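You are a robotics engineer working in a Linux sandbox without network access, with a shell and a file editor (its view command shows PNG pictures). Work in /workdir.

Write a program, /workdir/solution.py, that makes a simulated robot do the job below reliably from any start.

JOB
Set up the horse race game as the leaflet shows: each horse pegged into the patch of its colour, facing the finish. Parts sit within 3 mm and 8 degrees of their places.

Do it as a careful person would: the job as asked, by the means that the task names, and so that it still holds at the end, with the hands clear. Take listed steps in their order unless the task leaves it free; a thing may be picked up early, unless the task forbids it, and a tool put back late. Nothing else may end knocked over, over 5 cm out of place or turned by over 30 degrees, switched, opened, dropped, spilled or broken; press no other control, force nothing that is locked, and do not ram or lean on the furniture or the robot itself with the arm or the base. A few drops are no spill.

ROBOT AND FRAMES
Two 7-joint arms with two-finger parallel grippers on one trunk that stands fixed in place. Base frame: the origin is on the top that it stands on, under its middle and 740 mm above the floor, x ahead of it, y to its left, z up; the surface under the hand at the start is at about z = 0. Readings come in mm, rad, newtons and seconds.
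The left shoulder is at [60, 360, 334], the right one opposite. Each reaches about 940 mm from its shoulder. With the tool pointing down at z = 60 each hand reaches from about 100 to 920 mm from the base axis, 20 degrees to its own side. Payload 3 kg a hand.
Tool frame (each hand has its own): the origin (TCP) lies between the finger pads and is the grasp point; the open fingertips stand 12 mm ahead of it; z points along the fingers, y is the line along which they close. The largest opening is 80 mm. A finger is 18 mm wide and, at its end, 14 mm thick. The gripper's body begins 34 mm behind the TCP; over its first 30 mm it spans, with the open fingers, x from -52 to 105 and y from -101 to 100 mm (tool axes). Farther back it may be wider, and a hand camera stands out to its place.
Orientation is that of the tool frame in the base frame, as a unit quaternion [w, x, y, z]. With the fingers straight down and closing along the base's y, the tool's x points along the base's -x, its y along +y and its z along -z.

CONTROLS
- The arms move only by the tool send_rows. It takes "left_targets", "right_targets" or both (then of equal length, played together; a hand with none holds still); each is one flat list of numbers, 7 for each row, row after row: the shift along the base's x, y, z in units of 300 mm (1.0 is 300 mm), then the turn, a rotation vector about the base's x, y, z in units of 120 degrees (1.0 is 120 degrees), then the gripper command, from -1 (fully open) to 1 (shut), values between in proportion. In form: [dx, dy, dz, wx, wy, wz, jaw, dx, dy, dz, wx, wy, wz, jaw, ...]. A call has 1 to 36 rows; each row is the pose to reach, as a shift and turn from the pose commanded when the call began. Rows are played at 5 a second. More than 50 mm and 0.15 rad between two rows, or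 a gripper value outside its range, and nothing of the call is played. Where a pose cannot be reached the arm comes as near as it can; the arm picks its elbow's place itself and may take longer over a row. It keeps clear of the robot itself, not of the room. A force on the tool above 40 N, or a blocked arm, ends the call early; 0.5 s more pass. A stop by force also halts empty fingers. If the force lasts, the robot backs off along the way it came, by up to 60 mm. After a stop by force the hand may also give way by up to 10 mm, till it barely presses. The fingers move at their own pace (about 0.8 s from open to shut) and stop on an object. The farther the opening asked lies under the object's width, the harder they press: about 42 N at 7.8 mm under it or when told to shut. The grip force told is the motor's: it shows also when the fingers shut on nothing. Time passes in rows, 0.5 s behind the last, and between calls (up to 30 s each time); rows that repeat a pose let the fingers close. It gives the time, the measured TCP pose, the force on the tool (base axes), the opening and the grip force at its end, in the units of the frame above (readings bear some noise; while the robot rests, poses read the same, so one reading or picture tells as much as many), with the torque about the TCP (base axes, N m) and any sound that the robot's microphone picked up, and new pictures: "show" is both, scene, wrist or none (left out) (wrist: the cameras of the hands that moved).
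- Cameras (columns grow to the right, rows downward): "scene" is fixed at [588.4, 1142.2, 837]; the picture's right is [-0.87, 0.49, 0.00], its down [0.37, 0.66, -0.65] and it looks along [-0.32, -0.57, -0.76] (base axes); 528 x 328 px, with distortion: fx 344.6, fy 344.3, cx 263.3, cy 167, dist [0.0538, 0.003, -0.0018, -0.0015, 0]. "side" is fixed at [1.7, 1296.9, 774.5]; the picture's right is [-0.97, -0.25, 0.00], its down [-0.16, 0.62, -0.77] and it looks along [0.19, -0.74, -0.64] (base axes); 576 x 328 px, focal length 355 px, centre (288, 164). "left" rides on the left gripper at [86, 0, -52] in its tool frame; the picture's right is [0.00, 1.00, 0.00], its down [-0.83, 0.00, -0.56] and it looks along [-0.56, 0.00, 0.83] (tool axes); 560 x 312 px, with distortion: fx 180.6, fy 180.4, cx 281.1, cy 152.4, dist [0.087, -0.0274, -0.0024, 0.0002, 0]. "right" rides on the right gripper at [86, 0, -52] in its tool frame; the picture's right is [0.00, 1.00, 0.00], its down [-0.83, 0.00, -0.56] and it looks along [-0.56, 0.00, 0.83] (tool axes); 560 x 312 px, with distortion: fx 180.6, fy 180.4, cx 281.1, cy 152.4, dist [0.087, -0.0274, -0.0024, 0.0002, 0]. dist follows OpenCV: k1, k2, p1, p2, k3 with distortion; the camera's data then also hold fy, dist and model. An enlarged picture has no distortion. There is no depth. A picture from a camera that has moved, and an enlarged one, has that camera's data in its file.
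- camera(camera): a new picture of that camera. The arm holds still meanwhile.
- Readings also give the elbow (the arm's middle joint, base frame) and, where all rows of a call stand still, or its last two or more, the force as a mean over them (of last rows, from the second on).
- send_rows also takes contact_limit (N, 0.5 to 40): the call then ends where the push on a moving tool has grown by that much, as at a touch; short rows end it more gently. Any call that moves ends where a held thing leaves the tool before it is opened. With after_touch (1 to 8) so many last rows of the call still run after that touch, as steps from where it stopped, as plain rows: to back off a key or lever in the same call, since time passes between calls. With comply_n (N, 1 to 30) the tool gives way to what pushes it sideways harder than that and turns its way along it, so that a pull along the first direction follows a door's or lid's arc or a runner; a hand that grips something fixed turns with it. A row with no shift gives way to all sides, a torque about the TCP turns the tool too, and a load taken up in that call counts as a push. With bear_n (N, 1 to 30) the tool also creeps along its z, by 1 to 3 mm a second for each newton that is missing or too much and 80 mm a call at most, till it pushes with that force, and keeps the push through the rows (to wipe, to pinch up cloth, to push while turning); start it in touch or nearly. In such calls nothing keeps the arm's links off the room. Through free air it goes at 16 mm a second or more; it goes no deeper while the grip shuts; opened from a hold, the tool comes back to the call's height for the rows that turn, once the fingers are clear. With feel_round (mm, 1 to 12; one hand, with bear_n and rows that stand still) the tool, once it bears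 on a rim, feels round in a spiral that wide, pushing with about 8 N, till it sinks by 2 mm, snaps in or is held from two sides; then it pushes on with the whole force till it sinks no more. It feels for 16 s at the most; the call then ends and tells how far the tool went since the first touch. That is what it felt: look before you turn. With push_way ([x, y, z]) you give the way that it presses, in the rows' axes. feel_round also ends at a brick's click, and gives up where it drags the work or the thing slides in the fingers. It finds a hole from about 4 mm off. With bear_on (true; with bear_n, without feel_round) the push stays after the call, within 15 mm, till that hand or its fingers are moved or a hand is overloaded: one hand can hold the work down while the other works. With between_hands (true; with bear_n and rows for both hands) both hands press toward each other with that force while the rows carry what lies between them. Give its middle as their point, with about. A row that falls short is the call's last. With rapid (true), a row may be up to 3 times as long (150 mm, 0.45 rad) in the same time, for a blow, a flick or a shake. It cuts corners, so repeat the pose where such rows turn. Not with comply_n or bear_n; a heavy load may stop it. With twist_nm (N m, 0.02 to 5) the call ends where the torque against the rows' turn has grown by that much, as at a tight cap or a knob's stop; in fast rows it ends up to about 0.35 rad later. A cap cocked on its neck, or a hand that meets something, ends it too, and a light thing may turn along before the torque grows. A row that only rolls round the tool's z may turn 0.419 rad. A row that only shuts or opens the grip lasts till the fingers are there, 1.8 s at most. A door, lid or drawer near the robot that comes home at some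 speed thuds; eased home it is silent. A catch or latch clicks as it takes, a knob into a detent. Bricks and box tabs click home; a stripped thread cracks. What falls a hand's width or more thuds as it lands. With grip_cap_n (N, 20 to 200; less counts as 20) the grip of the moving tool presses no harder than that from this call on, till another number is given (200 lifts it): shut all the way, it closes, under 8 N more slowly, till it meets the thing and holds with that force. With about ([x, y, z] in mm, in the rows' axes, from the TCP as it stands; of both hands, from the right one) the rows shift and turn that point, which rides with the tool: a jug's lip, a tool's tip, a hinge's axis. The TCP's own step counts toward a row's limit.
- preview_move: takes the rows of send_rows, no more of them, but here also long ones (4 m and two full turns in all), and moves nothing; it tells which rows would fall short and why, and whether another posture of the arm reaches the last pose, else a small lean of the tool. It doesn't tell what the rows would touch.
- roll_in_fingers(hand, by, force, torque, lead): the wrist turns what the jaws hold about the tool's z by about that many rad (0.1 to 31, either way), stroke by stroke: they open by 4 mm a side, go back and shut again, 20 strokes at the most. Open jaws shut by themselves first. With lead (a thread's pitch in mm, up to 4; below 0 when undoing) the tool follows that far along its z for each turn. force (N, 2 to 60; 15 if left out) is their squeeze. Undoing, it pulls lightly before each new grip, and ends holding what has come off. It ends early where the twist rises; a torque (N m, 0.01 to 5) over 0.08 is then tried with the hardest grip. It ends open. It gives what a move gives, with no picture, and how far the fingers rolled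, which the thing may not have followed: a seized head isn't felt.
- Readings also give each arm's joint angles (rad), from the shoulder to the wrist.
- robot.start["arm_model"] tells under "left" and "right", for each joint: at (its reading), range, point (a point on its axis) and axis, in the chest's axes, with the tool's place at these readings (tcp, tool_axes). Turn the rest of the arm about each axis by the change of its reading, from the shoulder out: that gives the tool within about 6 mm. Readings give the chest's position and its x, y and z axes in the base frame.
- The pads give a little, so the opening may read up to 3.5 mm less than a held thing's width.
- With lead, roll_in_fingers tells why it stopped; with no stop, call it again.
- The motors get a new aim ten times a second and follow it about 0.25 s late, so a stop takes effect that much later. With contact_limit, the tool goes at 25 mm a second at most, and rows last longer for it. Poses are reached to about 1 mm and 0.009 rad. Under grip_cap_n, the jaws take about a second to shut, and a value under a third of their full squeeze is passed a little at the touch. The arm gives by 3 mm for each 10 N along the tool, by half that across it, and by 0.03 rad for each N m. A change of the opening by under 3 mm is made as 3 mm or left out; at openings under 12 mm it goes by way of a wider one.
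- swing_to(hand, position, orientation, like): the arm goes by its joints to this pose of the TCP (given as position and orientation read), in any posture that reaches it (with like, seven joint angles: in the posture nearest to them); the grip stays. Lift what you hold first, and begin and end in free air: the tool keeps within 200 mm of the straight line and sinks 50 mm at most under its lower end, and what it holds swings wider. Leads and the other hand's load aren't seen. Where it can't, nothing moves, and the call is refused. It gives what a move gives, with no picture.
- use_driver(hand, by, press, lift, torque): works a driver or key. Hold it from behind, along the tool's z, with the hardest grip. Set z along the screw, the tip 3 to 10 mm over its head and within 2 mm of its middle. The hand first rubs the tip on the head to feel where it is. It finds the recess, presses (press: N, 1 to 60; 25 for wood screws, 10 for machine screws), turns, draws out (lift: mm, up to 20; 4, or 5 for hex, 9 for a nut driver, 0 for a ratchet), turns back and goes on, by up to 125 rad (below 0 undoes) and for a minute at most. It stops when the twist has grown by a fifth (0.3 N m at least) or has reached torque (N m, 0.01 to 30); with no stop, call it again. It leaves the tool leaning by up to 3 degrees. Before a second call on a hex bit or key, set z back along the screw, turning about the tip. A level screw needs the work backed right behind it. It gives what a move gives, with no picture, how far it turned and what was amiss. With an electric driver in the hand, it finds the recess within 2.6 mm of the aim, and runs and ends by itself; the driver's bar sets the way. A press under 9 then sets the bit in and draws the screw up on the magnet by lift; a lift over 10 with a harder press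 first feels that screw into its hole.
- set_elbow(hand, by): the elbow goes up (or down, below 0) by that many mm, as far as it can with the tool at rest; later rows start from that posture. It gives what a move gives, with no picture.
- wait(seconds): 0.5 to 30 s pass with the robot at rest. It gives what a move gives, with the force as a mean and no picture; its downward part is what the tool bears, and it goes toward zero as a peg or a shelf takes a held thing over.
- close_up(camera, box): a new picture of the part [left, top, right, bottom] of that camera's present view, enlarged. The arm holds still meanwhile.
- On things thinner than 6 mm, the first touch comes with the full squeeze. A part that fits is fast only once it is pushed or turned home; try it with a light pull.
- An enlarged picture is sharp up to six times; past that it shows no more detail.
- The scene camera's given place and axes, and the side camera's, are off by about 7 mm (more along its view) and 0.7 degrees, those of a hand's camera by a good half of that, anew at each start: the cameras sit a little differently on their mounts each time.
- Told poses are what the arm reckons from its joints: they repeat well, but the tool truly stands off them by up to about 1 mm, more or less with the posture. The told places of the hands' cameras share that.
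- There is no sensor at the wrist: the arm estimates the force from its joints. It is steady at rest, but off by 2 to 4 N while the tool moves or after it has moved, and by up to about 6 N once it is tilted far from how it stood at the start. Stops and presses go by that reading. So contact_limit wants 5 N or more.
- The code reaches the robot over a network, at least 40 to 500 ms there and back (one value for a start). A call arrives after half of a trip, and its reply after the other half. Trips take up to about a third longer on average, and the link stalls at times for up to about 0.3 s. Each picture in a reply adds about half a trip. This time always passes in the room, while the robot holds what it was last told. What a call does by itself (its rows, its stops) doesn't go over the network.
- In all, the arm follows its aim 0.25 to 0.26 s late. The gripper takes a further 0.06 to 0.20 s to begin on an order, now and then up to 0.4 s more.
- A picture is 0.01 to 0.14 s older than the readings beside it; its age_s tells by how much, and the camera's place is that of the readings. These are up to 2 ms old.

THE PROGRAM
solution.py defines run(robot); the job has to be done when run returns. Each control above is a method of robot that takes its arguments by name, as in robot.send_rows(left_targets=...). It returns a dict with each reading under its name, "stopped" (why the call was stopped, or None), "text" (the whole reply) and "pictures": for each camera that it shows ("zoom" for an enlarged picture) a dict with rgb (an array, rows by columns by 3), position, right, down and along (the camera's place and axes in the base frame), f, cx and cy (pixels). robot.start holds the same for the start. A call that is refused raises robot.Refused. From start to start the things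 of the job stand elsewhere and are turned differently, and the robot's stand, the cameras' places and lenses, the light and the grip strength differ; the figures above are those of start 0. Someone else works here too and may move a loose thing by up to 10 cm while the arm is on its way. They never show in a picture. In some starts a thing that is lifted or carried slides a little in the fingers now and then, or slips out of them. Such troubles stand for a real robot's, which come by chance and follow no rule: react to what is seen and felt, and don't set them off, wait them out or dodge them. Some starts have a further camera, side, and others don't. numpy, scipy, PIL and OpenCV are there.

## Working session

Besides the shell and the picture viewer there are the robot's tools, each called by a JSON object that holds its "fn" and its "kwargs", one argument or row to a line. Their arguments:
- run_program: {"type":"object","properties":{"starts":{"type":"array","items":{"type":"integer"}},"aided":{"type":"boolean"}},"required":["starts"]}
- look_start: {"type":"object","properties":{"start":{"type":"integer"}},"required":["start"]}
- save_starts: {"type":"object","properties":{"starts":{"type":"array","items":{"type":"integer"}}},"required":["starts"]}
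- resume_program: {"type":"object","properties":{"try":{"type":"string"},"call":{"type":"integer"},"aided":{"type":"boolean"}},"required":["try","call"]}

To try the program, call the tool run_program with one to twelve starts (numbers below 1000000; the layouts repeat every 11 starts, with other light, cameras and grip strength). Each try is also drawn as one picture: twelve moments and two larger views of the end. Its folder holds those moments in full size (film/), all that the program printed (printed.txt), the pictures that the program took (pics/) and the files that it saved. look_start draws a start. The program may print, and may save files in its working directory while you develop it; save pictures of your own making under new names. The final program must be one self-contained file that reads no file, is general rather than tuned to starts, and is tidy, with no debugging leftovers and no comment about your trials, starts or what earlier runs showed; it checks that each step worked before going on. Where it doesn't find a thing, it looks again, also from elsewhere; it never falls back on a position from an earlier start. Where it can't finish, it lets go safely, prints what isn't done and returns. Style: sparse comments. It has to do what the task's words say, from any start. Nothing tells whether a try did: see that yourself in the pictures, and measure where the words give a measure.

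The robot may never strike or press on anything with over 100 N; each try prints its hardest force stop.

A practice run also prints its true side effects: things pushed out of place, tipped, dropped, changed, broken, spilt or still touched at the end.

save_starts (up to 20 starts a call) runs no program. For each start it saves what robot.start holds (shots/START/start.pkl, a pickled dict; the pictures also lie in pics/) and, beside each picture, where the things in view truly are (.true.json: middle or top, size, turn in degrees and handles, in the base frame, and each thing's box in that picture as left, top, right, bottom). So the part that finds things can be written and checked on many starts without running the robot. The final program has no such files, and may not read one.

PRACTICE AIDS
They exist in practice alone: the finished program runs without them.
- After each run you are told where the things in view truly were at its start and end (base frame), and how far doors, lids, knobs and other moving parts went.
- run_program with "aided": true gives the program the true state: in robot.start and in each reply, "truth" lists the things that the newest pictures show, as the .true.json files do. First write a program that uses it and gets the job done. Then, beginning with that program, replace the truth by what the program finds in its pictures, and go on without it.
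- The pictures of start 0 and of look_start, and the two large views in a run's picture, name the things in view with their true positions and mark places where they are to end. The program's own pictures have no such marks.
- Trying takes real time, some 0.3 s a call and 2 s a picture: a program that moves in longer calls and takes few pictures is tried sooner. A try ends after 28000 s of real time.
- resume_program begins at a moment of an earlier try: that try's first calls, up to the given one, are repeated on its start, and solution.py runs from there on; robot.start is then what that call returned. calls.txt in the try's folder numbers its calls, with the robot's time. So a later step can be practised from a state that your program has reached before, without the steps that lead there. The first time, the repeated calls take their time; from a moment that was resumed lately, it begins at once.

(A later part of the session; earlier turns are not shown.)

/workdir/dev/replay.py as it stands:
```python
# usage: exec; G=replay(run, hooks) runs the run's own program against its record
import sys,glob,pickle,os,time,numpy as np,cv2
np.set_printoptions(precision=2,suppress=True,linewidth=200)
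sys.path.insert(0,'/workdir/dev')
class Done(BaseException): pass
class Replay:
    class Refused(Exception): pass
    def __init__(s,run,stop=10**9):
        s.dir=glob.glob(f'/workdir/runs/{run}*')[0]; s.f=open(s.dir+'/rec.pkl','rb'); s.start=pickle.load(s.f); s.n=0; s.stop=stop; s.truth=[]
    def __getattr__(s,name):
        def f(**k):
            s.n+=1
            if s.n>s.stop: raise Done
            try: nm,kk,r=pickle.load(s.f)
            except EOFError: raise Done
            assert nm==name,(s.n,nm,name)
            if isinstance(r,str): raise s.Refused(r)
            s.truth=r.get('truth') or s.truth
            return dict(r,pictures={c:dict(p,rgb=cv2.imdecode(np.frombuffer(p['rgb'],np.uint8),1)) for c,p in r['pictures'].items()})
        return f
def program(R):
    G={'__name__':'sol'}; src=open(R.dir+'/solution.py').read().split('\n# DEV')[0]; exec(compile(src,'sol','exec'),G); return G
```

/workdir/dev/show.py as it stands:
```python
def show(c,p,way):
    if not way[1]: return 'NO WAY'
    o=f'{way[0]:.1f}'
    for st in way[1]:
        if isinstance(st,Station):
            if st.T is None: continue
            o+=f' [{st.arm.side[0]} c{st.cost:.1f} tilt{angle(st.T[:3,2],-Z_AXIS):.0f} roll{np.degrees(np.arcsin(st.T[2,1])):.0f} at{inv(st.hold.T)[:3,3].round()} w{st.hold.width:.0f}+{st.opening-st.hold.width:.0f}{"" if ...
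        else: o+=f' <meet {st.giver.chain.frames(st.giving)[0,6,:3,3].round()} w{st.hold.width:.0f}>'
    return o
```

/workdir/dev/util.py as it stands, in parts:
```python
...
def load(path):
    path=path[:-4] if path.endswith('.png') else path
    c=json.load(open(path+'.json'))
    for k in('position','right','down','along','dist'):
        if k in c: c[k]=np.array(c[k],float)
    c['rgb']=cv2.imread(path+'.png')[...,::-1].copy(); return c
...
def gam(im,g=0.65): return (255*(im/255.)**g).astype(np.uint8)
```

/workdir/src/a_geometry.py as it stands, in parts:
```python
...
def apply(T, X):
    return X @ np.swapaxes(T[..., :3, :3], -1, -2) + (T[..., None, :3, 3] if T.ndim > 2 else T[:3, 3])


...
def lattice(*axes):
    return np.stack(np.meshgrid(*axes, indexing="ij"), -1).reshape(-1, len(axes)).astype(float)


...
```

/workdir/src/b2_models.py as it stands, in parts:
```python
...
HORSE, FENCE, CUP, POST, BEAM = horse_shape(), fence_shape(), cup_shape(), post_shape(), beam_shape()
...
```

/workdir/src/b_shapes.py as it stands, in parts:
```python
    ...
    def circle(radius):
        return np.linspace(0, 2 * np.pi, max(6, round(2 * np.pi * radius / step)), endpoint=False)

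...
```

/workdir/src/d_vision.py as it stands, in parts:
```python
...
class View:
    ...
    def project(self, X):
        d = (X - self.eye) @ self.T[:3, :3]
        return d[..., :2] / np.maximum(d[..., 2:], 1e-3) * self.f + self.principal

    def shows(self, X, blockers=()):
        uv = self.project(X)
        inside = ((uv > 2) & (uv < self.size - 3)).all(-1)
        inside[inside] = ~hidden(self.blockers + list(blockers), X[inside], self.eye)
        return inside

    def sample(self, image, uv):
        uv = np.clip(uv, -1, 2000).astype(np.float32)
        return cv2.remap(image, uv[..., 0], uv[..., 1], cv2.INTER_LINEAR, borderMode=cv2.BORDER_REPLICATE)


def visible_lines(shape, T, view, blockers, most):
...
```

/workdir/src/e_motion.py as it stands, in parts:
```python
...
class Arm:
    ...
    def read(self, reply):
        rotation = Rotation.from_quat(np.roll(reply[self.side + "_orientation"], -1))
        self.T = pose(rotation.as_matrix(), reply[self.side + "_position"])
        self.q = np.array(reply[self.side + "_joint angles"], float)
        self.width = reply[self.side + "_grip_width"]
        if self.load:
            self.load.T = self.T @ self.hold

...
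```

View /workdir/dev/g.png

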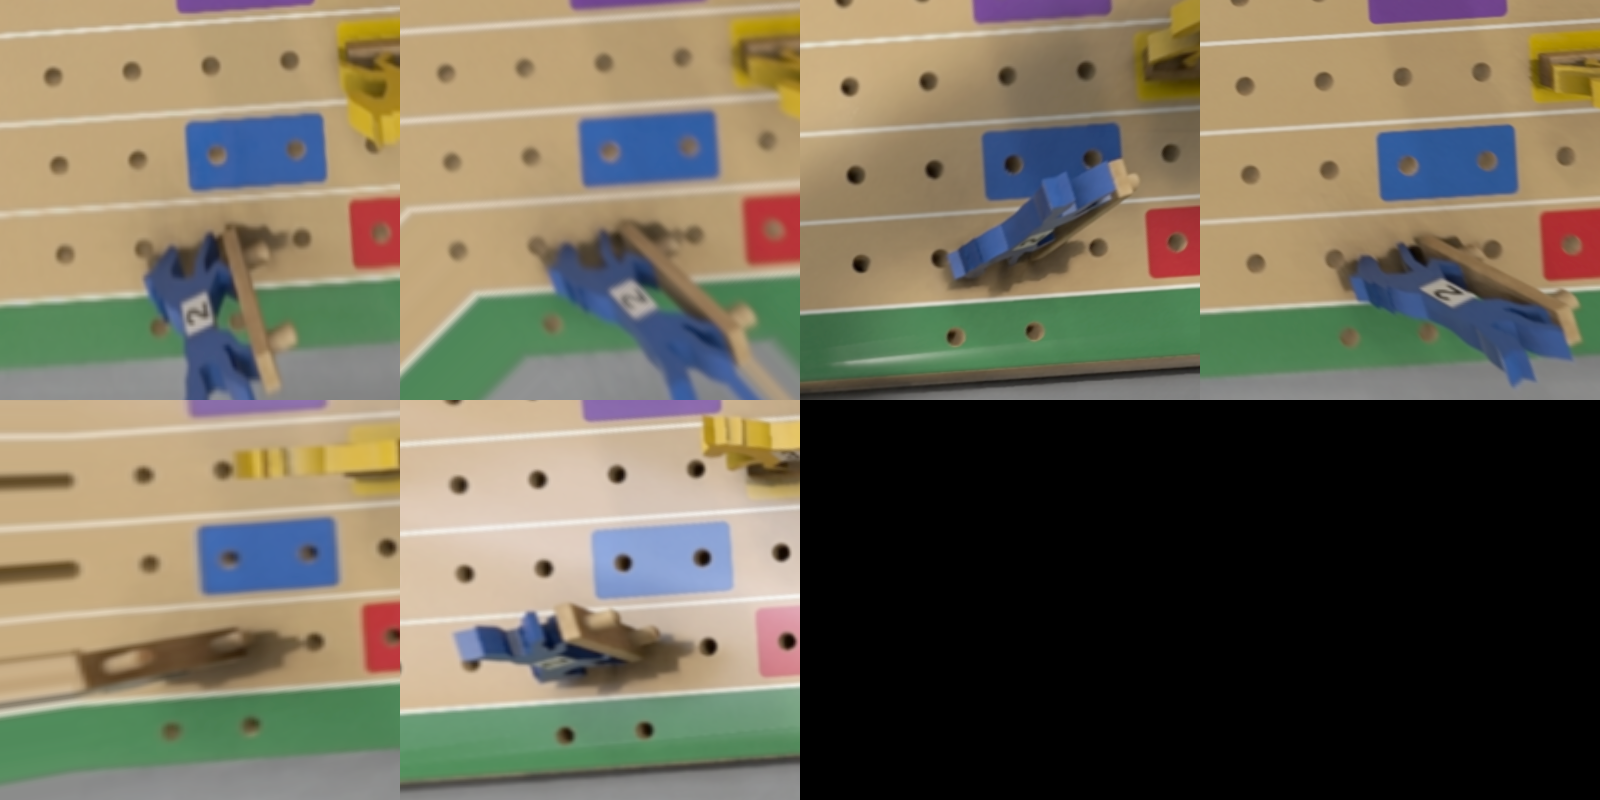

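```bash
cd /workdir; awk '/===  fence \[  24. -122/{f=1} f' runs/023_start4/log.txt | cut -c1-210 | grep -v 'seat .* True True' | head -75
```

```text
 301  441.4   86 ===  fence [  24. -122.    0.]
 301  441.4   96  plan fence [269.4 103.7  40. ] 15.1 [l c1.7 tilt60 roll0 at[55.  0. 29.] w10+14] [l c10.5 tilt56 roll0 at[55.  0. 29.] w10+7 HINGE]
 301  441.4   96   pick
 306  458.4   97     fit inspect fence 0.72 [-0.1 -1.8 -0.1  0.   0.1 -0.2] yaw -89.9 tilt 0.1 | true [ 0.8  0.2 -9.9] yaw -90.0 tilt 0
 308  462.8   97    closed True 9.3 10
 310  464.0   97     gauge 0.64 0.69 0.63 0.78 0.69 0.64 0.50 0.78 n8 0.78 SLID [-8.7  0.1  4.6] [0.1 0.2 0.2] tilt 0.6 | true [ 0.6 -0.6  1.1] yaw -90.0 tilt 0
 310  464.0  103  plan fence [269.4 102.6  89.9] 10.6 [l c10.6 tilt56 roll0 at[55. -0. 39.] w10+7 HINGE]
 310  464.0  103   place
 310  464.0  103 HALT in place the left arm has no way there
 310  464.0  109  plan fence [269.4 102.6  89.9] 14.0 [l c14.0 tilt56 roll0 at[55. -0. 39.] w10+7 HINGE]
 310  464.0  109   place
 310  464.0  110 HALT in place the left arm has no way there
 310  464.0  116  plan fence [269.4 102.6  89.9] 17.2 [l c17.2 tilt56 roll0 at[55. -0. 39.] w10+7 HINGE]
 310  464.0  116   place
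 310  464.0  116 HALT in place the left arm has no way there
 310  464.0  123  plan fence [269.4 102.6  89.9] 17.7 <meet [390. 361. 197.] w10> [r c10.7 tilt56 roll0 at[52.  0. 21.] w10+7 HINGE]
 310  464.0  123   hand_over
 319  505.7  124     gauge 0.71 0.71 0.71 0.71 0.70 0.71 0.66 0.56 n8 0.71  [-0.1 -0.2 -0.1] [ 0.2 -0.   0.1] tilt 2.4 | true [0.1 0.4 0.2] yaw 90.0 tilt 2
 320  505.7  124     fit hand_over fence 0.62 [ 0.9  0.1  0.9  0.2  0.2 -0. ] yaw 90.0 tilt 2.2 | true [-0.8  0.3 -0.7] yaw 90.0 tilt 2
 322  511.5  124    closed True 9.4 10
 326  519.5  124     gauge 0.70 0.70 0.62 0.70 0.70 0.70 0.61 0.58 n8 0.70  [-0.9  0.   0.2] [-0.1  0.1  0.3] tilt 2.2 | true [-0.4  0.8  0.3] yaw 90.0 tilt 2
 326  519.5  130  plan fence [390.4 304.2 169.7] 10.6 [r c10.6 tilt56 roll0 at[-52.  -0.  22.] w10+7 HINGE]
 326  519.5  130   place
 326  519.5  131 HALT in place the right arm has no way there
 326  519.5  137  plan fence [390.4 304.2 169.7] 13.2 [r c13.2 tilt56 roll0 at[-52.  -0.  22.] w10+7 HINGE]
 326  519.5  137   place
 326  519.5  137 HALT in place the right arm has no way there
 326  519.5  137 SET ASIDE
 326  519.5  140 HALT in set_aside the right arm has no way there
 326  519.5  140 SET ASIDE
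 331  549.7  143    rows r 3 [580.9  71.9  31.8] F [-0.5  0.   4.7] w 9.4  the force on the tool changed by as much as was a
 333  552.0  143 ===  cup [158.  18.   0.]
 333  552.0  143 HUNT fence
 338  556.0  143 tour [array([ 359.1, -112.8,  362.8])]
 338  556.0  144     seat fence False False 0.00 0.00 0.00 0.00 | true [  3.  130.1   0.4] yaw 89.0 tilt 0
 338  556.0  144    search fence [(0.99, 631, 86, 20), (0.48, 643, 86, 20), (0.44, 675, 95, 5), (0.4, 661, 107, 5), (0.37, 638, 83, 20)]
 338  556.0  144 stock; missing [] True
 338  556.0  147  plan cup [129.4 179.7  25. ] 0.2 [r c0.1 tilt0 roll-0 at[-0.  0. 32.] w26+14] [r c0.1 tilt0 roll0 at[-0.  0. 32.] w26+7]
 338  556.0  147   pick
 342  563.2  147     fit inspect cup 0.74 [ 0.8  1.  -0.6 -0.  -0.   0. ] yaw 0.0 tilt 0.0 | true [-1.1 -0.7  0.6] yaw 147.0 tilt 0
 344  567.7  147    closed True 25.2 25.6
 346  568.9  147     gauge 0.78 0.79 0.79 0.80 0.79 0.79 0.80 0.79 n8 0.80  [-0.2  0.5 -0.1] [-0.7  0.3 -0. ] tilt 0.6 | true [-0.9 -1.7  0.4] yaw 147.0 tilt 1
 346  568.9  147  plan cup [129.9 180.7  84.6] 0.1 [r c0.1 tilt1 roll-1 at[-0. -0. 32.] w26+7]
 346  568.9  147   place
 349  572.5  147     gauge 0.72 0.74 0.74 0.74 0.74 0.74 0.73 0.74 n8 0.74  [-0.4  0.5 -0. ] [-0.7  0.3 -0. ] tilt 0.1 | true [ 1.2 -0.4  0.6] yaw -139.0 tilt 0
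 349  572.5  147     fit aim board 0.76 [ 1.   2.2 -0.4 -0.  -0.1  0.3] yaw -90.8 tilt 0.1 | true [-0.4 -0.8  0.8] yaw -91.0 tilt 0
 351  575.6  148     gauge 0.76 0.77 0.77 0.77 0.76 0.77 0.76 0.77 n8 0.77  [-0.3  0.5 -0.1] [-0.7  0.2 -0. ] tilt 0.2 | true [ 1.6  0.4 -0.2] yaw -139.0 tilt 0
 351  575.6  148     fit aim board 0.76 [ 0.2 -0.3 -0.6 -0.1 -0.1 -0.2] yaw -90.9 tilt 0.1 | true [-0.6 -0.6  1. ] yaw -91.0 tilt 0
 352  578.4  148    rows r 7 [324.6 227.7  53.1] F [0.2 2.2 0.5] w 25.2  the force on the tool changed by as much as was a
 352  578.4  148    INSERT True -0.1 [ 0.2  0.9 -0.3]
 355  581.2  148 ===  post [116. 122.   0.]
 355  581.2  155  plan post [415.5 149.3  58. ] 0.2 [r c0.1 tilt0 roll-0 at[-0.  0. 57.] w14+14] [r c0.1 tilt0 roll0 at[-0.  0. 57.] w14+7]
 355  581.2  155   pick
 360  592.7  155     fit inspect post 0.72 [ 0.1  0.9 -0.3 -0.1  0.   0. ] yaw -0.0 tilt 0.1 | true [-0.6 -0.3  0.3] yaw -90.0 tilt 0
 362  597.3  155    closed True 13.8 14
 364  598.5  155     gauge 0.74 0.74 0.74 0.74 0.48 0.74 0.74 0.74 n8 0.74  [-1.2  0.6 -0.3] [-0.5 -0.   0. ] tilt 0.5 | true [0.6 1.9 1.3] yaw -90.0 tilt 0
 364  598.5  155  plan post [414.4 148.1 117.7] 0.1 [r c0.1 tilt1 roll-1 at[-1. -0. 57.] w15+7]
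 364  598.5  155   place
 367  601.0  156     gauge 0.70 0.71 0.71 0.71 0.40 0.71 0.71 0.71 n8 0.71  [-1.2  0.6 -0.2] [-0.5 -0.   0. ] tilt 0.2 | true [1.  0.2 1.3] yaw -136.0 tilt 0
 367  601.0  156     fit aim board 0.73 [ 0.2  0.2 -0.4 -0.  -0.1 -0. ] yaw -91.0 tilt 0.1 | true [-0.7 -0.8  0.8] yaw -91.0 tilt 0
 369  604.2  156     gauge 0.71 0.71 0.71 0.71 0.41 0.71 0.71 0.71 n8 0.71  [-1.   0.2 -0.3] [-0.2  0.1 -0. ] tilt 0.4 | true [1.1 0.3 1.3] yaw -136.0 tilt 0
 369  604.2  156     fit aim board 0.73 [-0.4 -0.2 -0.5  0.  -0.1  0. ] yaw -91.0 tilt 0.1 | true [-0.3 -0.6  0.9] yaw -91.0 tilt 0
 370  607.0  156    rows r 7 [429.5 267.5  77.4] F [1.1 1.5 0.3] w 13.8  the force on the tool changed by as much as was a
 370  607.0  156    INSERT True -0.6 [-0.5  0.  -0.6]
 373  609.7  156 ===  post [ 116. -122.    0.]
 373  609.7  164  plan post [415.3 101.1  60. ] 0.9 [r c0.2 tilt15 roll-0 at[ 0.  0. 57.] w14+14] [r c0.7 tilt15 roll0 at[ 0.  0. 57.] w14+7]
 373  609.7  164   pick
 377  622.2  164     fit inspect post 0.64 [-0.1  0.3 -1.   0.1 -0.1 -0. ] yaw -0.0 tilt 0.2 | true [-0.2  0.6 -1. ] yaw -90.0 tilt 0
 379  626.9  164    closed True 13.9 14
 381  628.1  164     gauge 0.64 0.70 0.70 0.70 0.70 0.70 0.70 0.70 n8 0.70  [-0.5  0.2  1.2] [-0.2 -0.1  0. ] tilt 0.3 | true [-0.8 -0.4  0.4] yaw -90.0 tilt 0
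 381  628.1  164  plan post [414.8 102.4 117.6] 0.6 [r c0.6 tilt15 roll-0 at[-1. -0. 58.] w15+7]
 381  628.1  164   place
 385  632.1  165     gauge 0.64 0.69 0.69 0.69 0.69 0.69 0.69 0.69 n8 0.69  [-0.7 -0.   1.6] [-0.   0.1  0. ] tilt 0.1 | true [ 0.6 -0.3  0.9] yaw -1.0 tilt 0
 385  632.1  165     fit aim board 0.78 [ 0.6  0.4 -0.  -0.  -0.1  0. ] yaw -90.9 tilt 0.1 | true [-0.9 -1.   0.4] yaw -91.0 tilt 0
 387  635.2  165     gauge 0.63 0.67 0.67 0.67 0.67 0.67 0.67 0.67 n8 0.67  [-0.7 -0.1  1.5] [ 0.1 -0.  -0. ] tilt 0.4 | true [ 0.2 -0.3  0.9] yaw -1.0 tilt 0
```

```bash
cd /workdir; grep -nE '===|HALT|NO WAY|REFUSED|HUNT|end|SET|SOUND|REVIEW|HINGE' runs/023_start7/log.txt | cut -c1-220 | head -50; grep -h HINGE runs/023_start*/log.txt | wc -l
```

```text
23:  71  116.8   53 ===  yellow horse [-132.   18.    0.]
38:  90  182.0   55 ===  blue horse [-68.  54.   0.]
53: 114  230.2   61 ===  red horse [-132.   90.    0.]
69: 134  268.4   63 ===  black horse [-68. -90.   0.]
80: 160  332.2   72 HALT in hand_over the black horse was not handed over
103: 206  437.0   80 ===  orange horse [-132.  -54.    0.]
109: 214  453.6   81 HALT in pick the orange horse slipped out
110: 214  453.6   81 HUNT orange horse
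122: 228  472.0   83   REFUSED swing_to left [281.2 509.5 103.9] it found no way there; nothing moved
131: 239  494.4   84 ===  purple horse [-68. -18.   0.]
139: 249  517.3   92   REFUSED swing_to left [461.1 761.6 406. ] it found no way there; nothing moved
140: 253  531.0   93   REFUSED swing_to left [520.6 704.6 225.3] it found no way there; nothing moved
141: 258  539.3   93   REFUSED swing_to left [317.5 445.3 101.7] it found no way there; nothing moved
150: 269  557.7   94 ===  fence [-104.  122.    0.]
165: 290  599.5   98 ===  fence [ 24. 122.   0.]
181: 311  649.0  108 ===  fence [-104. -122.    0.]
189: 329  698.0  120   REFUSED swing_to left [214.3 505.8 104.4] it found no way there; nothing moved
197: 339  712.4  121 ===  fence [  24. -122.    0.]
198: 339  712.4  129  plan fence [241.  116.4  30. ] 9.0 [r c0.6 tilt30 roll0 at[-50.   0.  23.] w10+14] [r c6.7 tilt26 roll-0 at[-50.   0.  23.] w10+7 HINGE]
203: 350  745.3  131  plan fence [240.2 116.7  89.5] 6.7 [r c6.7 tilt26 roll0 at[-51.   0.  24.] w11+7 HINGE]
207: 356  762.4  134  plan fence [193.7 351.9 100.1] 7.1 [r c7.1 tilt23 roll0 at[-52.   0.  24.] w11+7 HINGE]
217: 369  783.7  136 ===  cup [158.  18.   0.]
218: 369  783.7  143  plan cup [524.4  99.9  11.7] NO WAY
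219: 369  783.7  150  plan cup [524.4  99.9  11.7] NO WAY
220: 369  783.7  157  plan cup [524.4  99.9  11.7] NO WAY
221: 369  783.7  164  plan cup [524.4  99.9  11.7] NO WAY
222: 369  783.7  171  plan cup [524.4  99.9  11.7] NO WAY
223: 369  783.7  171 ===  post [116. 122.   0.]
238: 386  844.2  179 ===  post [ 116. -122.    0.]
253: 403  881.3  188 ===  beam [116.   0.  76.]
267: 420  909.9  191 REVIEW
283: 425  914.8  193 ===  cup [158.  18.   0.]
284: 425  914.8  200  plan cup [524.4  99.9  11.7] NO WAY
285: 425  914.8  206  plan cup [524.4  99.9  11.7] NO WAY
286: 425  914.8  212  plan cup [524.4  99.9  11.7] NO WAY
287: 425  914.8  219  plan cup [524.4  99.9  11.7] NO WAY
288: 425  914.8  226  plan cup [524.4  99.9  11.7] NO WAY
289: 425  914.8  226 REVIEW
305: 430  948.7  229 ===  cup [158.  18.   0.]
306: 430  948.7  236  plan cup [524.4  99.9  11.7] NO WAY
307: 430  948.7  243  plan cup [524.4  99.9  11.7] NO WAY
308: 430  948.7  249  plan cup [524.4  99.9  11.7] NO WAY
309: 430  948.7  255  plan cup [524.4  99.9  11.7] NO WAY
310: 430  948.7  261  plan cup [524.4  99.9  11.7] NO WAY
311: 430  948.7  261 REVIEW
327: 437  994.7  264 end
13
```

```bash
cd /workdir; sed -n '1,22p;69,122p;197,216p' runs/023_start7/log.txt | cut -c1-200 | grep -v 'seat .* True True' ; grep -l HINGE runs/023_start*/log.txt; cat runs/023_start7/printed.txt | tail -30 | cut -c1-200
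```

```text
   1    0.0    4    search board [(0.89, 336, 372, 11), (0.89, 336, 372, 11), (0.57, 336, 343, 11), (0.52, 334, 371, 11), (0.5, 334, 371, 11)]
   1    0.0    4 glimpse 0.89 (array([336. , 371.7]), -91)
  11   20.0    5 tour [array([527.8, 538.5, 354.7])]
  11   20.0    8    search board [(0.98, 336, 377, 10), (0.98, 336, 377, 10), (0.59, 336, 346, 10), (0.59, 336, 346, 10), (0.48, 336, 379, 10)]
  11   20.0    8 board 1 [335.6 377.3  20.8] -89.7
  19   39.7    8 align left True [-0.8  1.4 -1.2  0.  -0.1  0. ] [334.5 379.1  20.9] -89.8
  31   69.3    9 align right True [-1.1 -0.1  4.   0.1  0.1 -0.5] [334.7 379.8  21.1] -89.8
  71  116.8   11 tour [array([527.2,  89.4, 352.5]), array([329.2, 985.4, 356.9]), array([261.1, 221.7, 356.5]), array([296.6, 276.9, 356.5]), array([261.3, 833.3, 356.7])]
  71  116.8   12    search leaflet [(0.67, 534, 384, 44), (0.67, 534, 384, 44), (0.63, 534, 384, 44), (0.36, 551, 392, 44), (0.33, 521, 176, 44)]
  71  116.8   14    search block [(1.13, 325, 678, 10), (1.13, 325, 678, 10), (1.13, 325, 678, 10), (0.86, 342, 661, 10), (0.49, 375, 90, 10)]
  71  116.8   15    search block [(0.88, 340, 106, 10), (0.87, 340, 106, 10), (0.87, 340, 106, 10), (0.78, 310, 656, 10), (0.78, 310, 656, 10)]
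  71  116.8   20    search beam [(0.93, 337, -5, 13), (0.85, 337, -5, 13), (0.72, 300, -5, 13), (0.6, 307, -5, 13), (0.49, 335, -11, 8)]
  71  116.8   23    search post [(0.92, 430, 97, 58), (0.84, 434, 145, 60), (0.61, 426, 99, 68), (0.37, 455, 77, 28), (0.35, 442, 86, 28)]
  71  116.8   24    search cup [(0.81, 524, 100, 12), (0.8, 516, 104, 25), (0.76, 537, 95, 12), (0.65, 526, 100, 25), (0.5, 479, 616, 12)]
  71  116.8   36    search fence [(0.92, 375, 103, 30), (0.91, 375, 102, 30), (0.88, 241, 116, 30), (0.87, 241, 116, 30), (0.85, 286, 111, 30)]
  71  116.8   38    search purple horse [(0.98, 136, 488, 25), (0.98, 136, 488, 25), (0.78, 135, 489, 25), (0.77, 135, 489, 25), (0.26, 168, 458, 25)]
  71  116.8   42    search orange horse [(0.96, 400, 636, 35), (0.96, 400, 636, 35), (0.8, 400, 636, 35), (0.7, 398, 643, 45)]
  71  116.8   47    search black horse [(1.01, 177, 645, 6), (1.01, 177, 645, 6), (0.74, 178, 644, 6), (0.68, 179, 644, 6), (0.55, 414, -117, 25)]
  71  116.8   49    search red horse [(1.02, 480, 680, 25), (0.73, 480, 681, 25), (0.72, 480, 681, 25), (0.56, 475, 684, 25), (0.48, 491, 669, 6)]
  71  116.8   50    search blue horse [(1.12, 123, 640, 25), (1.12, 123, 640, 25), (0.84, 123, 640, 25), (0.82, 123, 640, 25)]
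  71  116.8   53    search yellow horse [(1.0, 471, 624, 25), (0.74, 471, 627, 25), (0.74, 471, 624, 25), (0.66, 470, 625, 25), (0.47, 503, 110, 25)]
  71  116.8   53 stock; missing [] True
 134  268.4   63 ===  black horse [-68. -90.   0.]
 134  268.4   66  plan black horse [177.3 644.9   6.3] 21.8 [l c2.3 tilt3 roll3 at[ -3. -13.  15.] w30+14] <meet [309. 306. 187.] w50> <meet [297. 290. 182.] w10> [l c3.5 tilt45 roll0 at[-13.  -0.  26
 134  268.4   66   pick
 141  287.0   67     fit inspect horse 0.71 [ 1.5  0.7 -1.2 -0.   0.1 -0.1] yaw 147.9 tilt 93.0 | true [-0.7  1.4  0.9] yaw 148.0 tilt 93
 143  292.9   67    closed True 31.5 30.5
 145  294.5   68     gauge 0.76 0.76 0.76 0.76 0.76 0.61 0.76 0.76 n8 0.76  [-0.9  1.2  0.6] [0.4 0.3 0.5] tilt 92.6 | true [-0.9  0.1  1.3] yaw 147.0 tilt 93
 145  294.5   70  plan black horse [179.9 646.9  64.7] 15.3 <meet [310. 306. 187.] w50> <meet [297. 290. 182.] w10> [l c3.5 tilt45 roll0 at[-13.  -0.  26.] w10+7]
 145  294.5   70   hand_over
 155  319.4   72     gauge 0.79 0.79 0.79 0.79 0.79 0.34 0.78 0.79 n8 0.79  [-1.   0.8  0.6] [-0.2  0.2  3.6] tilt 103.3 | true [1.3 1.3 0.4] yaw -39.0 tilt 103
 156  319.4   72     fit hand_over horse 0.77 [ 1.9  1.9  0.3 -0.2 -0.3  0.5] yaw -37.8 tilt 102.9 | true [-0.6 -0.6  0.1] yaw -39.0 tilt 103
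 159  329.1   72    closed False 64.0 50
 160  332.2   72 HALT in hand_over the black horse was not handed over
 160  332.2   74  plan black horse [303.5 293.3 189.6] 15.3 <meet [393. 311. 184.] w50> <meet [395. 291. 182.] w10> [l c3.5 tilt45 roll0 at[-13.  -0.  26.] w10+7]
 160  332.2   74   hand_over
 172  360.9   75     gauge 0.75 0.75 0.48 0.60 0.75 0.47 0.58 0.75 n8 0.75  [-0.9  0.8  0.7] [-0.3  0.4  3.5] tilt 140.9 | true [0.5 1.7 0.6] yaw 0.0 tilt 140
 173  360.9   75     fit hand_over horse 0.71 [ 0.4  2.7 -0.1  0.3 -0.5  0.6] yaw 0.1 tilt 140.4 | true [ 0.2 -1.   0.6] yaw 0.0 tilt 140
 175  368.1   75    closed True 50.0 50
 179  376.8   76     gauge 0.68 0.52 0.54 0.68 0.56 0.68 0.57 0.68 n8 0.68  [ 0.  -0.3 -0.1] [0.1 0.  1.2] tilt 141.6 | true [ 0.5 -0.3 -0.2] yaw 1.0 tilt 143
 179  376.8   78  plan black horse [396.5 299.3 183.2] 9.4 <meet [386. 289. 181.] w10> [l c2.7 tilt45 roll0 at[-16.  -0.  29.] w10+7]
 179  376.8   78   hand_over
 186  391.6   78     gauge 0.68 0.62 0.63 0.62 0.63 0.61 0.62 0.60 n8 0.68  [-0.5 -0.4  0.2] [-0.1 -0.1  1. ] tilt 71.9 | true [ 0.1 -0.2  1. ] yaw 178.0 tilt 71
 187  391.6   78     fit hand_over horse 0.55 [0.6 1.6 2.5 0.1 0.4 0.4] yaw 179.3 tilt 71.7 | true [-0.5 -1.7 -1.5] yaw 178.0 tilt 71
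 189  398.2   78    closed True 9.9 10
 195  412.3   79     gauge 0.52 0.72 0.56 0.62 0.72 0.59 0.71 0.72 n8 0.72 SLID [-2.4  0.1  5.6] [-0.3 -0.2 -0.3] tilt 71.6 | true [0.2 2.1 1. ] yaw 178.0 tilt 71
 195  412.3   79  plan black horse [382.8 301.9 186. ] 2.6 [l c2.6 tilt45 roll-0 at[-18.  -0.  35.] w11+7]
 195  412.3   79   place
 199  419.2   79     gauge 0.81 0.82 0.65 0.78 0.81 0.82 0.81 0.81 n8 0.82  [-0.  -0.1 -0. ] [ 0.1  0.1 -0. ] tilt 0.3 | true [-0.6  0.3  2.4] yaw -90.0 tilt 2
 199  419.2   80     fit aim board 0.78 [ 0.1 -1.  -0.2  0.   0.  -0.2] yaw -89.9 tilt 0.0 | true [-0.8  1.3  1.1] yaw -90.0 tilt 0
 201  423.5   80     gauge 0.79 0.79 0.55 0.71 0.65 0.79 0.79 0.77 n8 0.79  [-0.1 -0.1 -0. ] [ 0.1 -0.  -0.1] tilt 0.2 | true [-0.2  0.9  2. ] yaw -90.0 tilt 2
 201  423.5   80     fit aim board 0.79 [-0.2 -0.3 -0.2  0.   0.  -0. ] yaw -89.9 tilt 0.1 | true [-0.7  1.6  1.1] yaw -90.0 tilt 0
 202  426.6   80    rows l 7 [245.3 465.7  64.2] F [ 0.5  2.  -2.7] w 9.9  the force on the tool changed by as much as was a
 203  434.1   80    rows l 2 [245.3 464.6  55.2] F [ 0.3  0.  -1.6] w 9.9  it sank and bears again, or is held from two side
 203  434.1   80    INSERT True 0.5 [-0.2 -0.6  0.2]
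 206  437.0   80 ===  orange horse [-132.  -54.    0.]
 206  437.0   81  plan orange horse [400.1 635.7  34.7] 2.8 [l c0.5 tilt15 roll-0 at[-0. -0. 22.] w10+14] [l c2.3 tilt15 roll0 at[-0. -0. 22.] w10+7]
 206  437.0   81   pick
 211  445.9   81     fit inspect horse 0.63 [-0.   0.1 -0.2 -0.  -0.  -0.2] yaw -89.8 tilt 0.0 | true [-0.1  1.1  0.5] yaw -90.0 tilt 0
 213  451.9   81    closed True 10.1 10
 214  453.6   81    rows l 3 [400.4 637.4 102. ] F [ 2.3 -0.7 -0.5] w 0.0  the held thing left the tool; the commanded pose 
 214  453.6   81 HALT in pick the orange horse slipped out
 214  453.6   81 HUNT orange horse
 219  456.1   81 tour [array([460.9, 449.7, 379.1])]
 219  456.1   82     seat orange horse False False 0.17 0.13 0.08 0.17 | true [71.7  1.8  1.3] yaw -90.0 tilt 0
 219  456.1   82    search orange horse [(1.04, 400, 633, 45), (0.98, 398, 638, 35), (0.91, 400, 633, 45), (0.89, 399, 638, 35)]
 219  456.1   82 stock; missing [] True
 219  456.1   83  plan orange horse [400.1 632.5  44.6] 2.7 [l c0.4 tilt15 roll-0 at[-0. -0. 22.] w10+14] [l c2.3 tilt15 roll0 at[-0. -0. 22.] w10+7]
 219  456.1   83   pick
 223  464.2   83     fit inspect horse 0.67 [-0.   0.6 -0.4  0.   0.  -0. ] yaw -89.6 tilt 0.0 | true [-0.1  0.9  0.7] yaw -90.0 tilt 0
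 225  470.4   83    closed True 10.1 10
 227  472.0   83     gauge 0.69 0.69 0.70 0.70 0.70 0.70 0.70 0.70 n8 0.70  [ 0.4 -0.1  0.7] [-0.  -0.1 -0.2] tilt 0.3 | true [-0.2  0.2  1.4] yaw -90.0 tilt 0
 227  472.0   83  plan orange horse [400.2 633.8 103.6] 2.3 [l c2.3 tilt15 roll0 at[-0. -0. 23.] w11+7]
 227  472.0   83   place
 228  472.0   83   REFUSED swing_to left [281.2 509.5 103.9] it found no way there; nothing moved
 339  712.4  121 ===  fence [  24. -122.    0.]
 339  712.4  129  plan fence [241.  116.4  30. ] 9.0 [r c0.6 tilt30 roll0 at[-50.   0.  23.] w10+14] [r c6.7 tilt26 roll-0 at[-50.   0.  23.] w10+7 HINGE]
 339  712.4  129   pick
 346  737.9  130     fit inspect fence 0.54 [-0.4  2.2  0.4 -0.  -0.  -0.3] yaw 84.6 tilt 0.0 | true [-0.6 -1.6 -0.4] yaw -96.0 tilt 0
 348  743.8  130    closed True 10.1 10
 350  745.3  130     gauge 0.54 0.58 0.58 0.57 0.59 0.54 0.58 0.40 n8 0.59  [-0.1 -0.2  1. ] [-0.  -0.2 -0.2] tilt 0.1 | true [-0.2 -0.7  0.5] yaw -96.0 tilt 0
 350  745.3  131  plan fence [240.2 116.7  89.5] 6.7 [r c6.7 tilt26 roll0 at[-51.   0.  24.] w11+7 HINGE]
 350  745.3  131   place
 355  757.1  133     gauge 0.47 0.63 0.63 0.64 0.64 0.75 0.62 0.69 n53 0.75 SLID [-3.8 -0.2  0.4] [-0.  -3.2 -0.3] tilt 1.1 | true [ 0.2 -1.9 -2.1] yaw 112.0 tilt 4
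 355  757.1  133     fit aim board 0.59 [-0.6  1.4  0.   0.1 -0.1 -0. ] yaw -89.9 tilt 0.1 | true [-0.2 -1.2  0.9] yaw -90.0 tilt 0
 356  762.4  134  plan fence [193.7 351.9 100.1] 7.1 [r c7.1 tilt23 roll0 at[-52.   0.  24.] w11+7 HINGE]
 356  762.4  134   place
 359  764.5  135     gauge 0.71 0.71 0.61 0.71 0.71 0.63 0.62 0.37 n8 0.71  [-0.1 -0.   0.1] [ 0.1  0.  -0. ] tilt 4.1 | true [ 0.4 -1.8 -1.9] yaw 112.0 tilt 7
 359  764.5  135     fit aim board 0.60 [ 0.1  0.1  0.   0.1 -0.1 -0. ] yaw -89.9 tilt 0.1 | true [-0.3 -1.4  0.9] yaw -90.0 tilt 0
 361  769.1  135     gauge 0.70 0.62 0.61 0.70 0.70 0.63 0.62 0.35 n8 0.70  [-0.   0.1 -0.1] [-0.2  0.   0.2] tilt 4.4 | true [ 0.3 -1.  -2.7] yaw 105.0 tilt 8
 361  769.1  135     fit aim board 0.60 [-0.2 -0.2  0.1  0.  -0.1  0. ] yaw -89.9 tilt 0.1 | true [-0.1 -1.1  0.8] yaw -90.0 tilt 0
 362  772.8  135    rows r 7 [238.7 309.6  55.7] F [ 0.6 -1.3  2.2] w 10.1  the force on the tool changed by as much as was a
 362  772.8  135    INSERT True 0.1 [ 0.4  0.4 -0.6]
 363  772.8  135     gauge 0.60 0.62 0.57 0.69 0.62 0.62 0.50 0.54 n8 0.69 SLID [-1.4  0.   0.5] [-0.2 -0.   0.2] tilt 3.8 | true [-0.2 -1.7 -1. ] yaw 105.0 tilt 6
runs/023_start4/log.txt
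runs/023_start5/log.txt
runs/023_start7/log.txt
Setback: the black horse was not handed over
Setback: the orange horse slipped out
Setback: there is no way to bring the cup to its place
Setback: there is no way to bring the cup to its place
Setback: there is no way to bring the cup to its place
Setback: there is no way to bring the cup to its place
Setback: there is no way to bring the cup to its place
Setback: there is no way to bring the cup to its place
Setback: there is no way to bring the cup to its place
Setback: there is no way to bring the cup to its place
Setback: there is no way to bring the cup to its place
Setback: there is no way to bring the cup to its place
Setback: there is no way to bring the cup to its place
Setback: there is no way to bring the cup to its place
Setback: there is no way to bring the cup to its place
Setback: there is no way to bring the cup to its place
Setback: there is no way to bring the cup to its place
Not set up: cup
```

```bash
cd /workdir; cat dev/world.py dev/p5.py dev/both.sh; ls dev shots | head -150 | tr '\n' ' '
```

```text
exec(open('/workdir/dev/data.py').read())
def world(s):
    d=data(s); c=Cell(Fake(d['start'])); tr=truths(d); get=lambda n:[t for t in tr if n in t['name']]
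    b=get('board')[0]; c.board.T=shift(*b['centre'][:2],22)@turn('z',b['yaw'])
    t=get('leaflet')[0]; c.leaflet.T=shift(*t['centre'][:2],0)@turn('z',t['yaw']+90)@shift(-96.5)
    for k,n in zip(c.blocks,('horse block','fence block')): t=get(n)[0]; k.T=shift(*t['centre'][:2],20)@turn('z',t['yaw'])
    G=pickle.load(open('/workdir/dev/cache/G.pkl','rb'))[s]
    for p in c.parts:
        i=[i for i,g in enumerate(G) if p.name in g[0]][0]; T=G.pop(i)[2]; C=apply(T,p.shape.centre)
        T=min((shift(*C[:2])@turn('z',heading(T[:3,0]))@R for R in [shift(z=f-apply(turn('x',tl)@shift(*-p.shape.centre),p.shape.skin)[:,2].min())@turn('x',tl)@shift(*-p.shape.centre) for f in(0,10,22) for tl in list(p.shape.stances)+[-90,-87]]),key=lambda U:np.abs(U-T).sum())
        p.T=T; p.known=True
    c.board.known=True
    for a in c.arms: a.choose_rest(); a.q=a.rest; a.T=a.chain.frames(a.q)[0,6]
    c.surveyed=True
    return c
exec(open('/workdir/dev/show.py').read())
exec(open('/workdir/dev/show.py').read())
MORE=('h_planning',)
exec(open('/workdir/dev/world.py').read())
t0=time.time(); print([len(holds_of(s)) for s in GRIP_SPOTS],time.time()-t0)
for s in [int(a) for a in sys.argv[1:]]:
    if s in(0,8,30): continue
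    c=world(s); left=list(c.parts); print('start',s,c.board.T[:2,3]); T0=time.time()
    for n,G in SLOTS:
        t0=time.time(); ways=[(plan(c,p,c.board.T@G),p) for p in sorted([p for p in left if p.name==n],key=lambda p:np.linalg.norm(p.centre-(c.board.T@G)[:3,3]))[:2]]
        w,p=min(ways,key=lambda x:x[0][0]); left.remove(p)
        if w[0]>9 or "w62" in show(c,p,w): print('  ',n,apply(p.T,p.shape.centre).round(),show(c,p,w),f'{time.time()-t0:.1f}s',flush=True)
        p.T=c.board.T@G
    print('   time',round(time.time()-T0))
#!/bin/sh
export OMP_NUM_THREADS=1 OPENBLAS_NUM_THREADS=1 OPENCV_FOR_THREADS_NUM=1
(python3 $1 0 1 2 3 4 5 6 > /tmp/a.txt 2>&1 & python3 $1 7 8 9 10 11 19 30 > /tmp/b.txt 2>&1; wait; cat /tmp/a.txt /tmp/b.txt) | sed 's/np.float[0-9]*//g; s/array//g'
dev: O.pkl base.py boardfit.py both.sh c1.py c2.py cache data.py e1.py e2.py e3.py e4.py e5.py e6.py e7.py e8.py e9.py ed.py g.png g1.png g1.py g2.png g2.py g3.png grid.py kin.py l1.py lib.py listtruth.py m010.pkl m1.py m2.py m3.py m_left.png m_scene.png mk.sh mont.py p1.py p2.py p3.py p4.py p5.py p6.py p7.py probe.py probe2.py probe3.py probe4.py r1.py r2.py r3.py r4.py r5.py r6.py r7.py r8.py rec.py replay.py s1.py s10.py s11.py s2.py s3.py s4.py s5.py s6.py s7.py s8.py s9.py show.py t1.py t2.py t3.py t4.py t5.py t_kin.py util.py v1.py v2.py world.py wrap.py  shots: 0 1 10 2 3 4 5 6 7 8 9 
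```

```bash
cd /workdir; sed -n '300,335p' runs/023_start3/log.txt | cut -c1-200; cat > dev/s1.py <<'EOF'
exec(open('/workdir/dev/replay.py').read())
import pickle
R=Replay('023_start3',78); G=program(R); globals().update({k:v for k,v in G.items() if k not in('__name__',)})
from util import gam
saved=[]
def t2(cell,views):
    saved.append((cell,list(views))); raise Done
G['take_stock']=t2
try: G['run'](R)
except Done: pass
cell,views=saved[-1]
ims=[]
for v in views:
    c=np.array([330,-355,20.])
    if v.shows(c[None])[0]:
        g=lattice(np.arange(-60,60,.5),np.arange(-220,220,.5),[0]).reshape(240,880,3)[...,[1,0,2]]+c
        ims.append(gam(np.clip(v.sample(v.rgb,v.project(g))*(.5+.5*v.shows(g)[...,None]),0,255).astype(np.uint8),.75)); print(v.eye)
cv2.imwrite('/workdir/dev/g.png',np.vstack(ims)[...,::-1])
EOF
time python3 dev/s1.py
```

```text
 720 1136.1  204 ===  beam [116.   0.  76.]
 720 1136.1  205  plan beam [ 354.5 -354.6   13. ] 1.2 [r c0.3 tilt0 roll0 at[-55.   0.  18.] w16+14] [r c0.1 tilt0 roll0 at[-55.   0.  18.] w16+7]
 720 1136.1  205   pick
 727 1152.0  205     fit inspect beam 0.45 [ 0.1  6.2 -0.  -0.   0.   0.3] yaw 4.8 tilt 0.1 | true [57.3  4.4  0.1] yaw -85.0 tilt 0
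 729 1157.0  205    closed True 16.0 16
 731 1158.3  207     gauge 0.43 0.43 0.43 0.43 0.43 0.43 0.43 0.42 n53 0.56 SLID [13.  -0.2  6. ] [-0.1  7.4  1.1] tilt 7.4 | true [47.3  4.4  6.8] yaw -85.0 tilt 0
 731 1158.3  207  plan beam [ 364.7 -347.4   66.2] 0.2 [r c0.2 tilt7 roll-0 at[-45.  -1.  19.] w17+7]
 731 1158.3  207   place
 734 1166.5  208     gauge 0.51 0.45 0.82 0.37 0.46 0.53 0.53 0.82 n53 0.82 SLID [ 2.3  0.4 -2.9] [ 0.1 -7.1 -1. ] tilt 6.9 | true [-42.7  -3.3  -1.6] yaw 95.0 tilt 7
 734 1166.5  208     fit aim board 0.62 [-0.8  0.1 -0.6  0.  -0.  -0.2] yaw -86.4 tilt 0.1 | true [-0.1 -0.2  1.7] yaw -86.0 tilt 0
 735 1169.5  208  plan beam [336.9 -78.4 174.2] 0.0 [r c0.0 tilt0 roll0 at[-40.  -0.  21.] w17+7]
 735 1169.5  208   place
 738 1170.6  208     gauge 0.84 0.84 0.84 0.84 0.84 0.83 0.84 0.84 n8 0.84  [-0.   0.1 -0.1] [ 0. -0. -0.] tilt 0.2 | true [-42.9  -3.3   2.9] yaw 94.0 tilt 1
 738 1170.6  209     fit aim board 0.62 [-0.   0.1 -0.9  0.1 -0.   0. ] yaw -86.4 tilt 0.1 | true [-0.  -0.3  2. ] yaw -86.0 tilt 0
 740 1174.1  209     gauge 0.80 0.80 0.80 0.80 0.80 0.81 0.81 0.80 n8 0.81  [ 0.   0.  -0.1] [ 0.  0. -0.] tilt 0.1 | true [-42.8  -3.4   3. ] yaw 94.0 tilt 1
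 740 1174.1  209     fit aim board 0.63 [-0.   0.2 -0.8  0.  -0.   0.1] yaw -86.3 tilt 0.1 | true [ 0.  -0.5  1.9] yaw -86.0 tilt 0
 741 1176.5  209    rows r 7 [300.2 -80.7 126.6] F [-1.2 -0.6  2.4] w 16.0  the force on the tool changed by as much as was a
 742 1184.0  209    rows r 2 [301.3 -80.7  90.8] F [ 0.3 -1.6  2.3] w 16.0  it sank and bears again, or is held from two side
 742 1184.0  209    INSERT True -11.7 [  1.    0.5 -26.6]
 745 1186.9  209     seat beam False True 0.39 0.39 0.39 0.40 | true [-44.4  -2.7 -21.9] yaw 94.0 tilt 24
 745 1186.9  209 HUNT beam
 750 1189.6  210 tour [array([106.1,  19.5, 345.8])]
 750 1189.6  210     seat blue horse False False 0.15 0.21 0.21 0.20 | true [  1.5 -31.7  -7.6] yaw 13.0 tilt 93
 750 1189.6  210     seat beam False False 0.29 0.26 0.25 0.29 | true [-44.4  -2.7 -21.9] yaw 94.0 tilt 24
 750 1189.6  211    search beam [(0.72, 338, -105, 34), (0.69, 307, -119, 29), (0.63, 293, -112, 34), (0.59, 330, -106, 29), (0.38, 356, -161, 13)]
 750 1189.6  211    search blue horse [(0.9, 384, 77, 27), (0.64, 383, 77, 27), (0.5, 383, 78, 27), (0.41, 349, 65, 46), (0.38, 364, 70, 36)]
 750 1189.6  211 stock; missing [] True
 750 1189.6  212  plan beam [ 338.  -104.7   34. ] 1.1 [l c0.2 tilt0 roll0 at[-55.   0.  18.] w16+14] [l c0.1 tilt0 roll0 at[-55.   0.  18.] w16+7]
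 750 1189.6  212   pick
 757 1208.3  212     fit inspect beam 0.19 [-4.7  2.3 -0.2  0.  -0.  -1. ] yaw 20.6 tilt 0.1 | true [-60.3 -15.6  -3.9] yaw -125.0 tilt 90
 757 1208.3  212 HUNT beam
 762 1213.6  213 tour [array([461.9,  81.5, 379.4])]
 762 1213.6  213     seat beam False False 0.25 0.18 0.13 0.13 | true [-66.4 -39.7 -79.9] yaw -125.0 tilt 90
 762 1213.6  216    search beam [(1.16, 274, -118, 29), (1.16, 274, -118, 29), (0.63, 277, -117, 34), (0.63, 286, -113, 34), (0.44, 283, -159, 29)]
 762 1213.6  216 stock; missing [] True
 762 1213.6  218  plan beam [ 274.1 -118.    29. ] NO WAY
[243.06  55.16 367.65]
[423.81 -64.   345.18]
[ 396.73 -128.44  366.56]
real	0m21.472s
user	0m20.014s
sys	0m0.282s
```

View /workdir/dev/g.png

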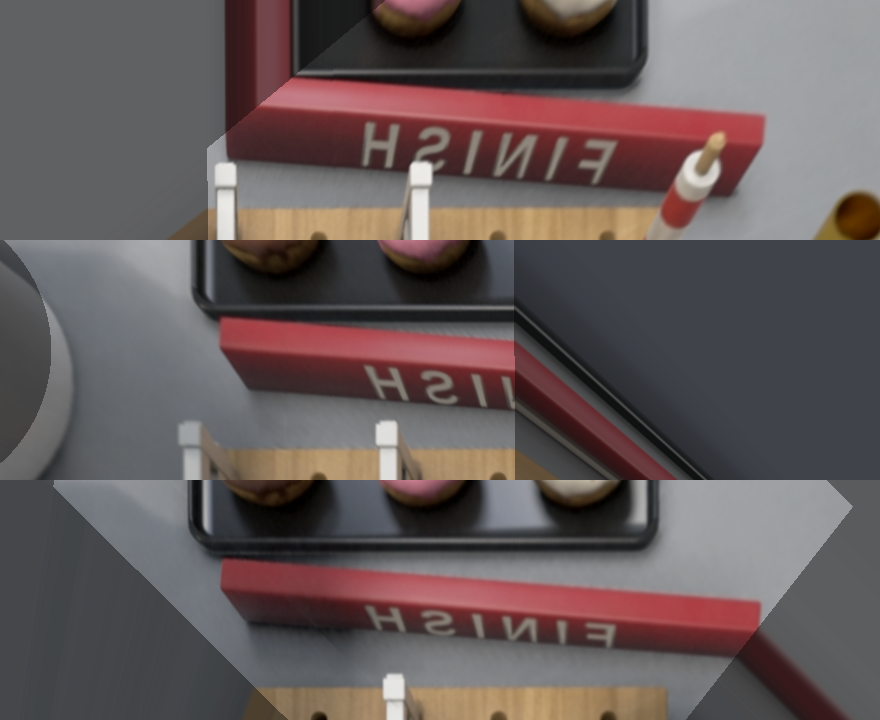

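```bash
cd /workdir; cat > dev/s1.py <<'EOF'
exec(open('/workdir/dev/replay.py').read())
import pickle
R=Replay('023_start3',740); G=program(R); globals().update({k:v for k,v in G.items() if k not in('__name__',)})
from util import gam
saved=[]
g0=G['gauge']; i0=G['inspect']
def dr(v,shape,T):
    im=gam(np.clip(v.rgb,0,255).astype(np.uint8),.75).copy(); L=visible_lines(shape,T,v,(),3000)
    for u in v.project(apply(T,L[0])): cv2.circle(im,(int(u[0]),int(u[1])),1,(0,255,0),-1)
    saved.append(im)
def g2(arm,view):
    g0(arm,view)
    if arm.load.shape is BEAM: dr(view,BEAM,arm.load.T)
def i2(arm,part):
    r=i0(arm,part)
    if part.shape is BEAM: dr(r[0],BEAM,r[1])
    return r
G['gauge']=g2; G['inspect']=i2
try: G['run'](R)
except Done: pass
saved.append(0*saved[0])
cv2.imwrite('/workdir/dev/g.png',np.vstack([np.hstack(saved[i:i+2]) for i in (0,2,4)])[...,::-1])
EOF
time python3 dev/s1.py > /dev/null
```

```text
real	3m45.139s
user	3m32.745s
sys	0m2.263s
```

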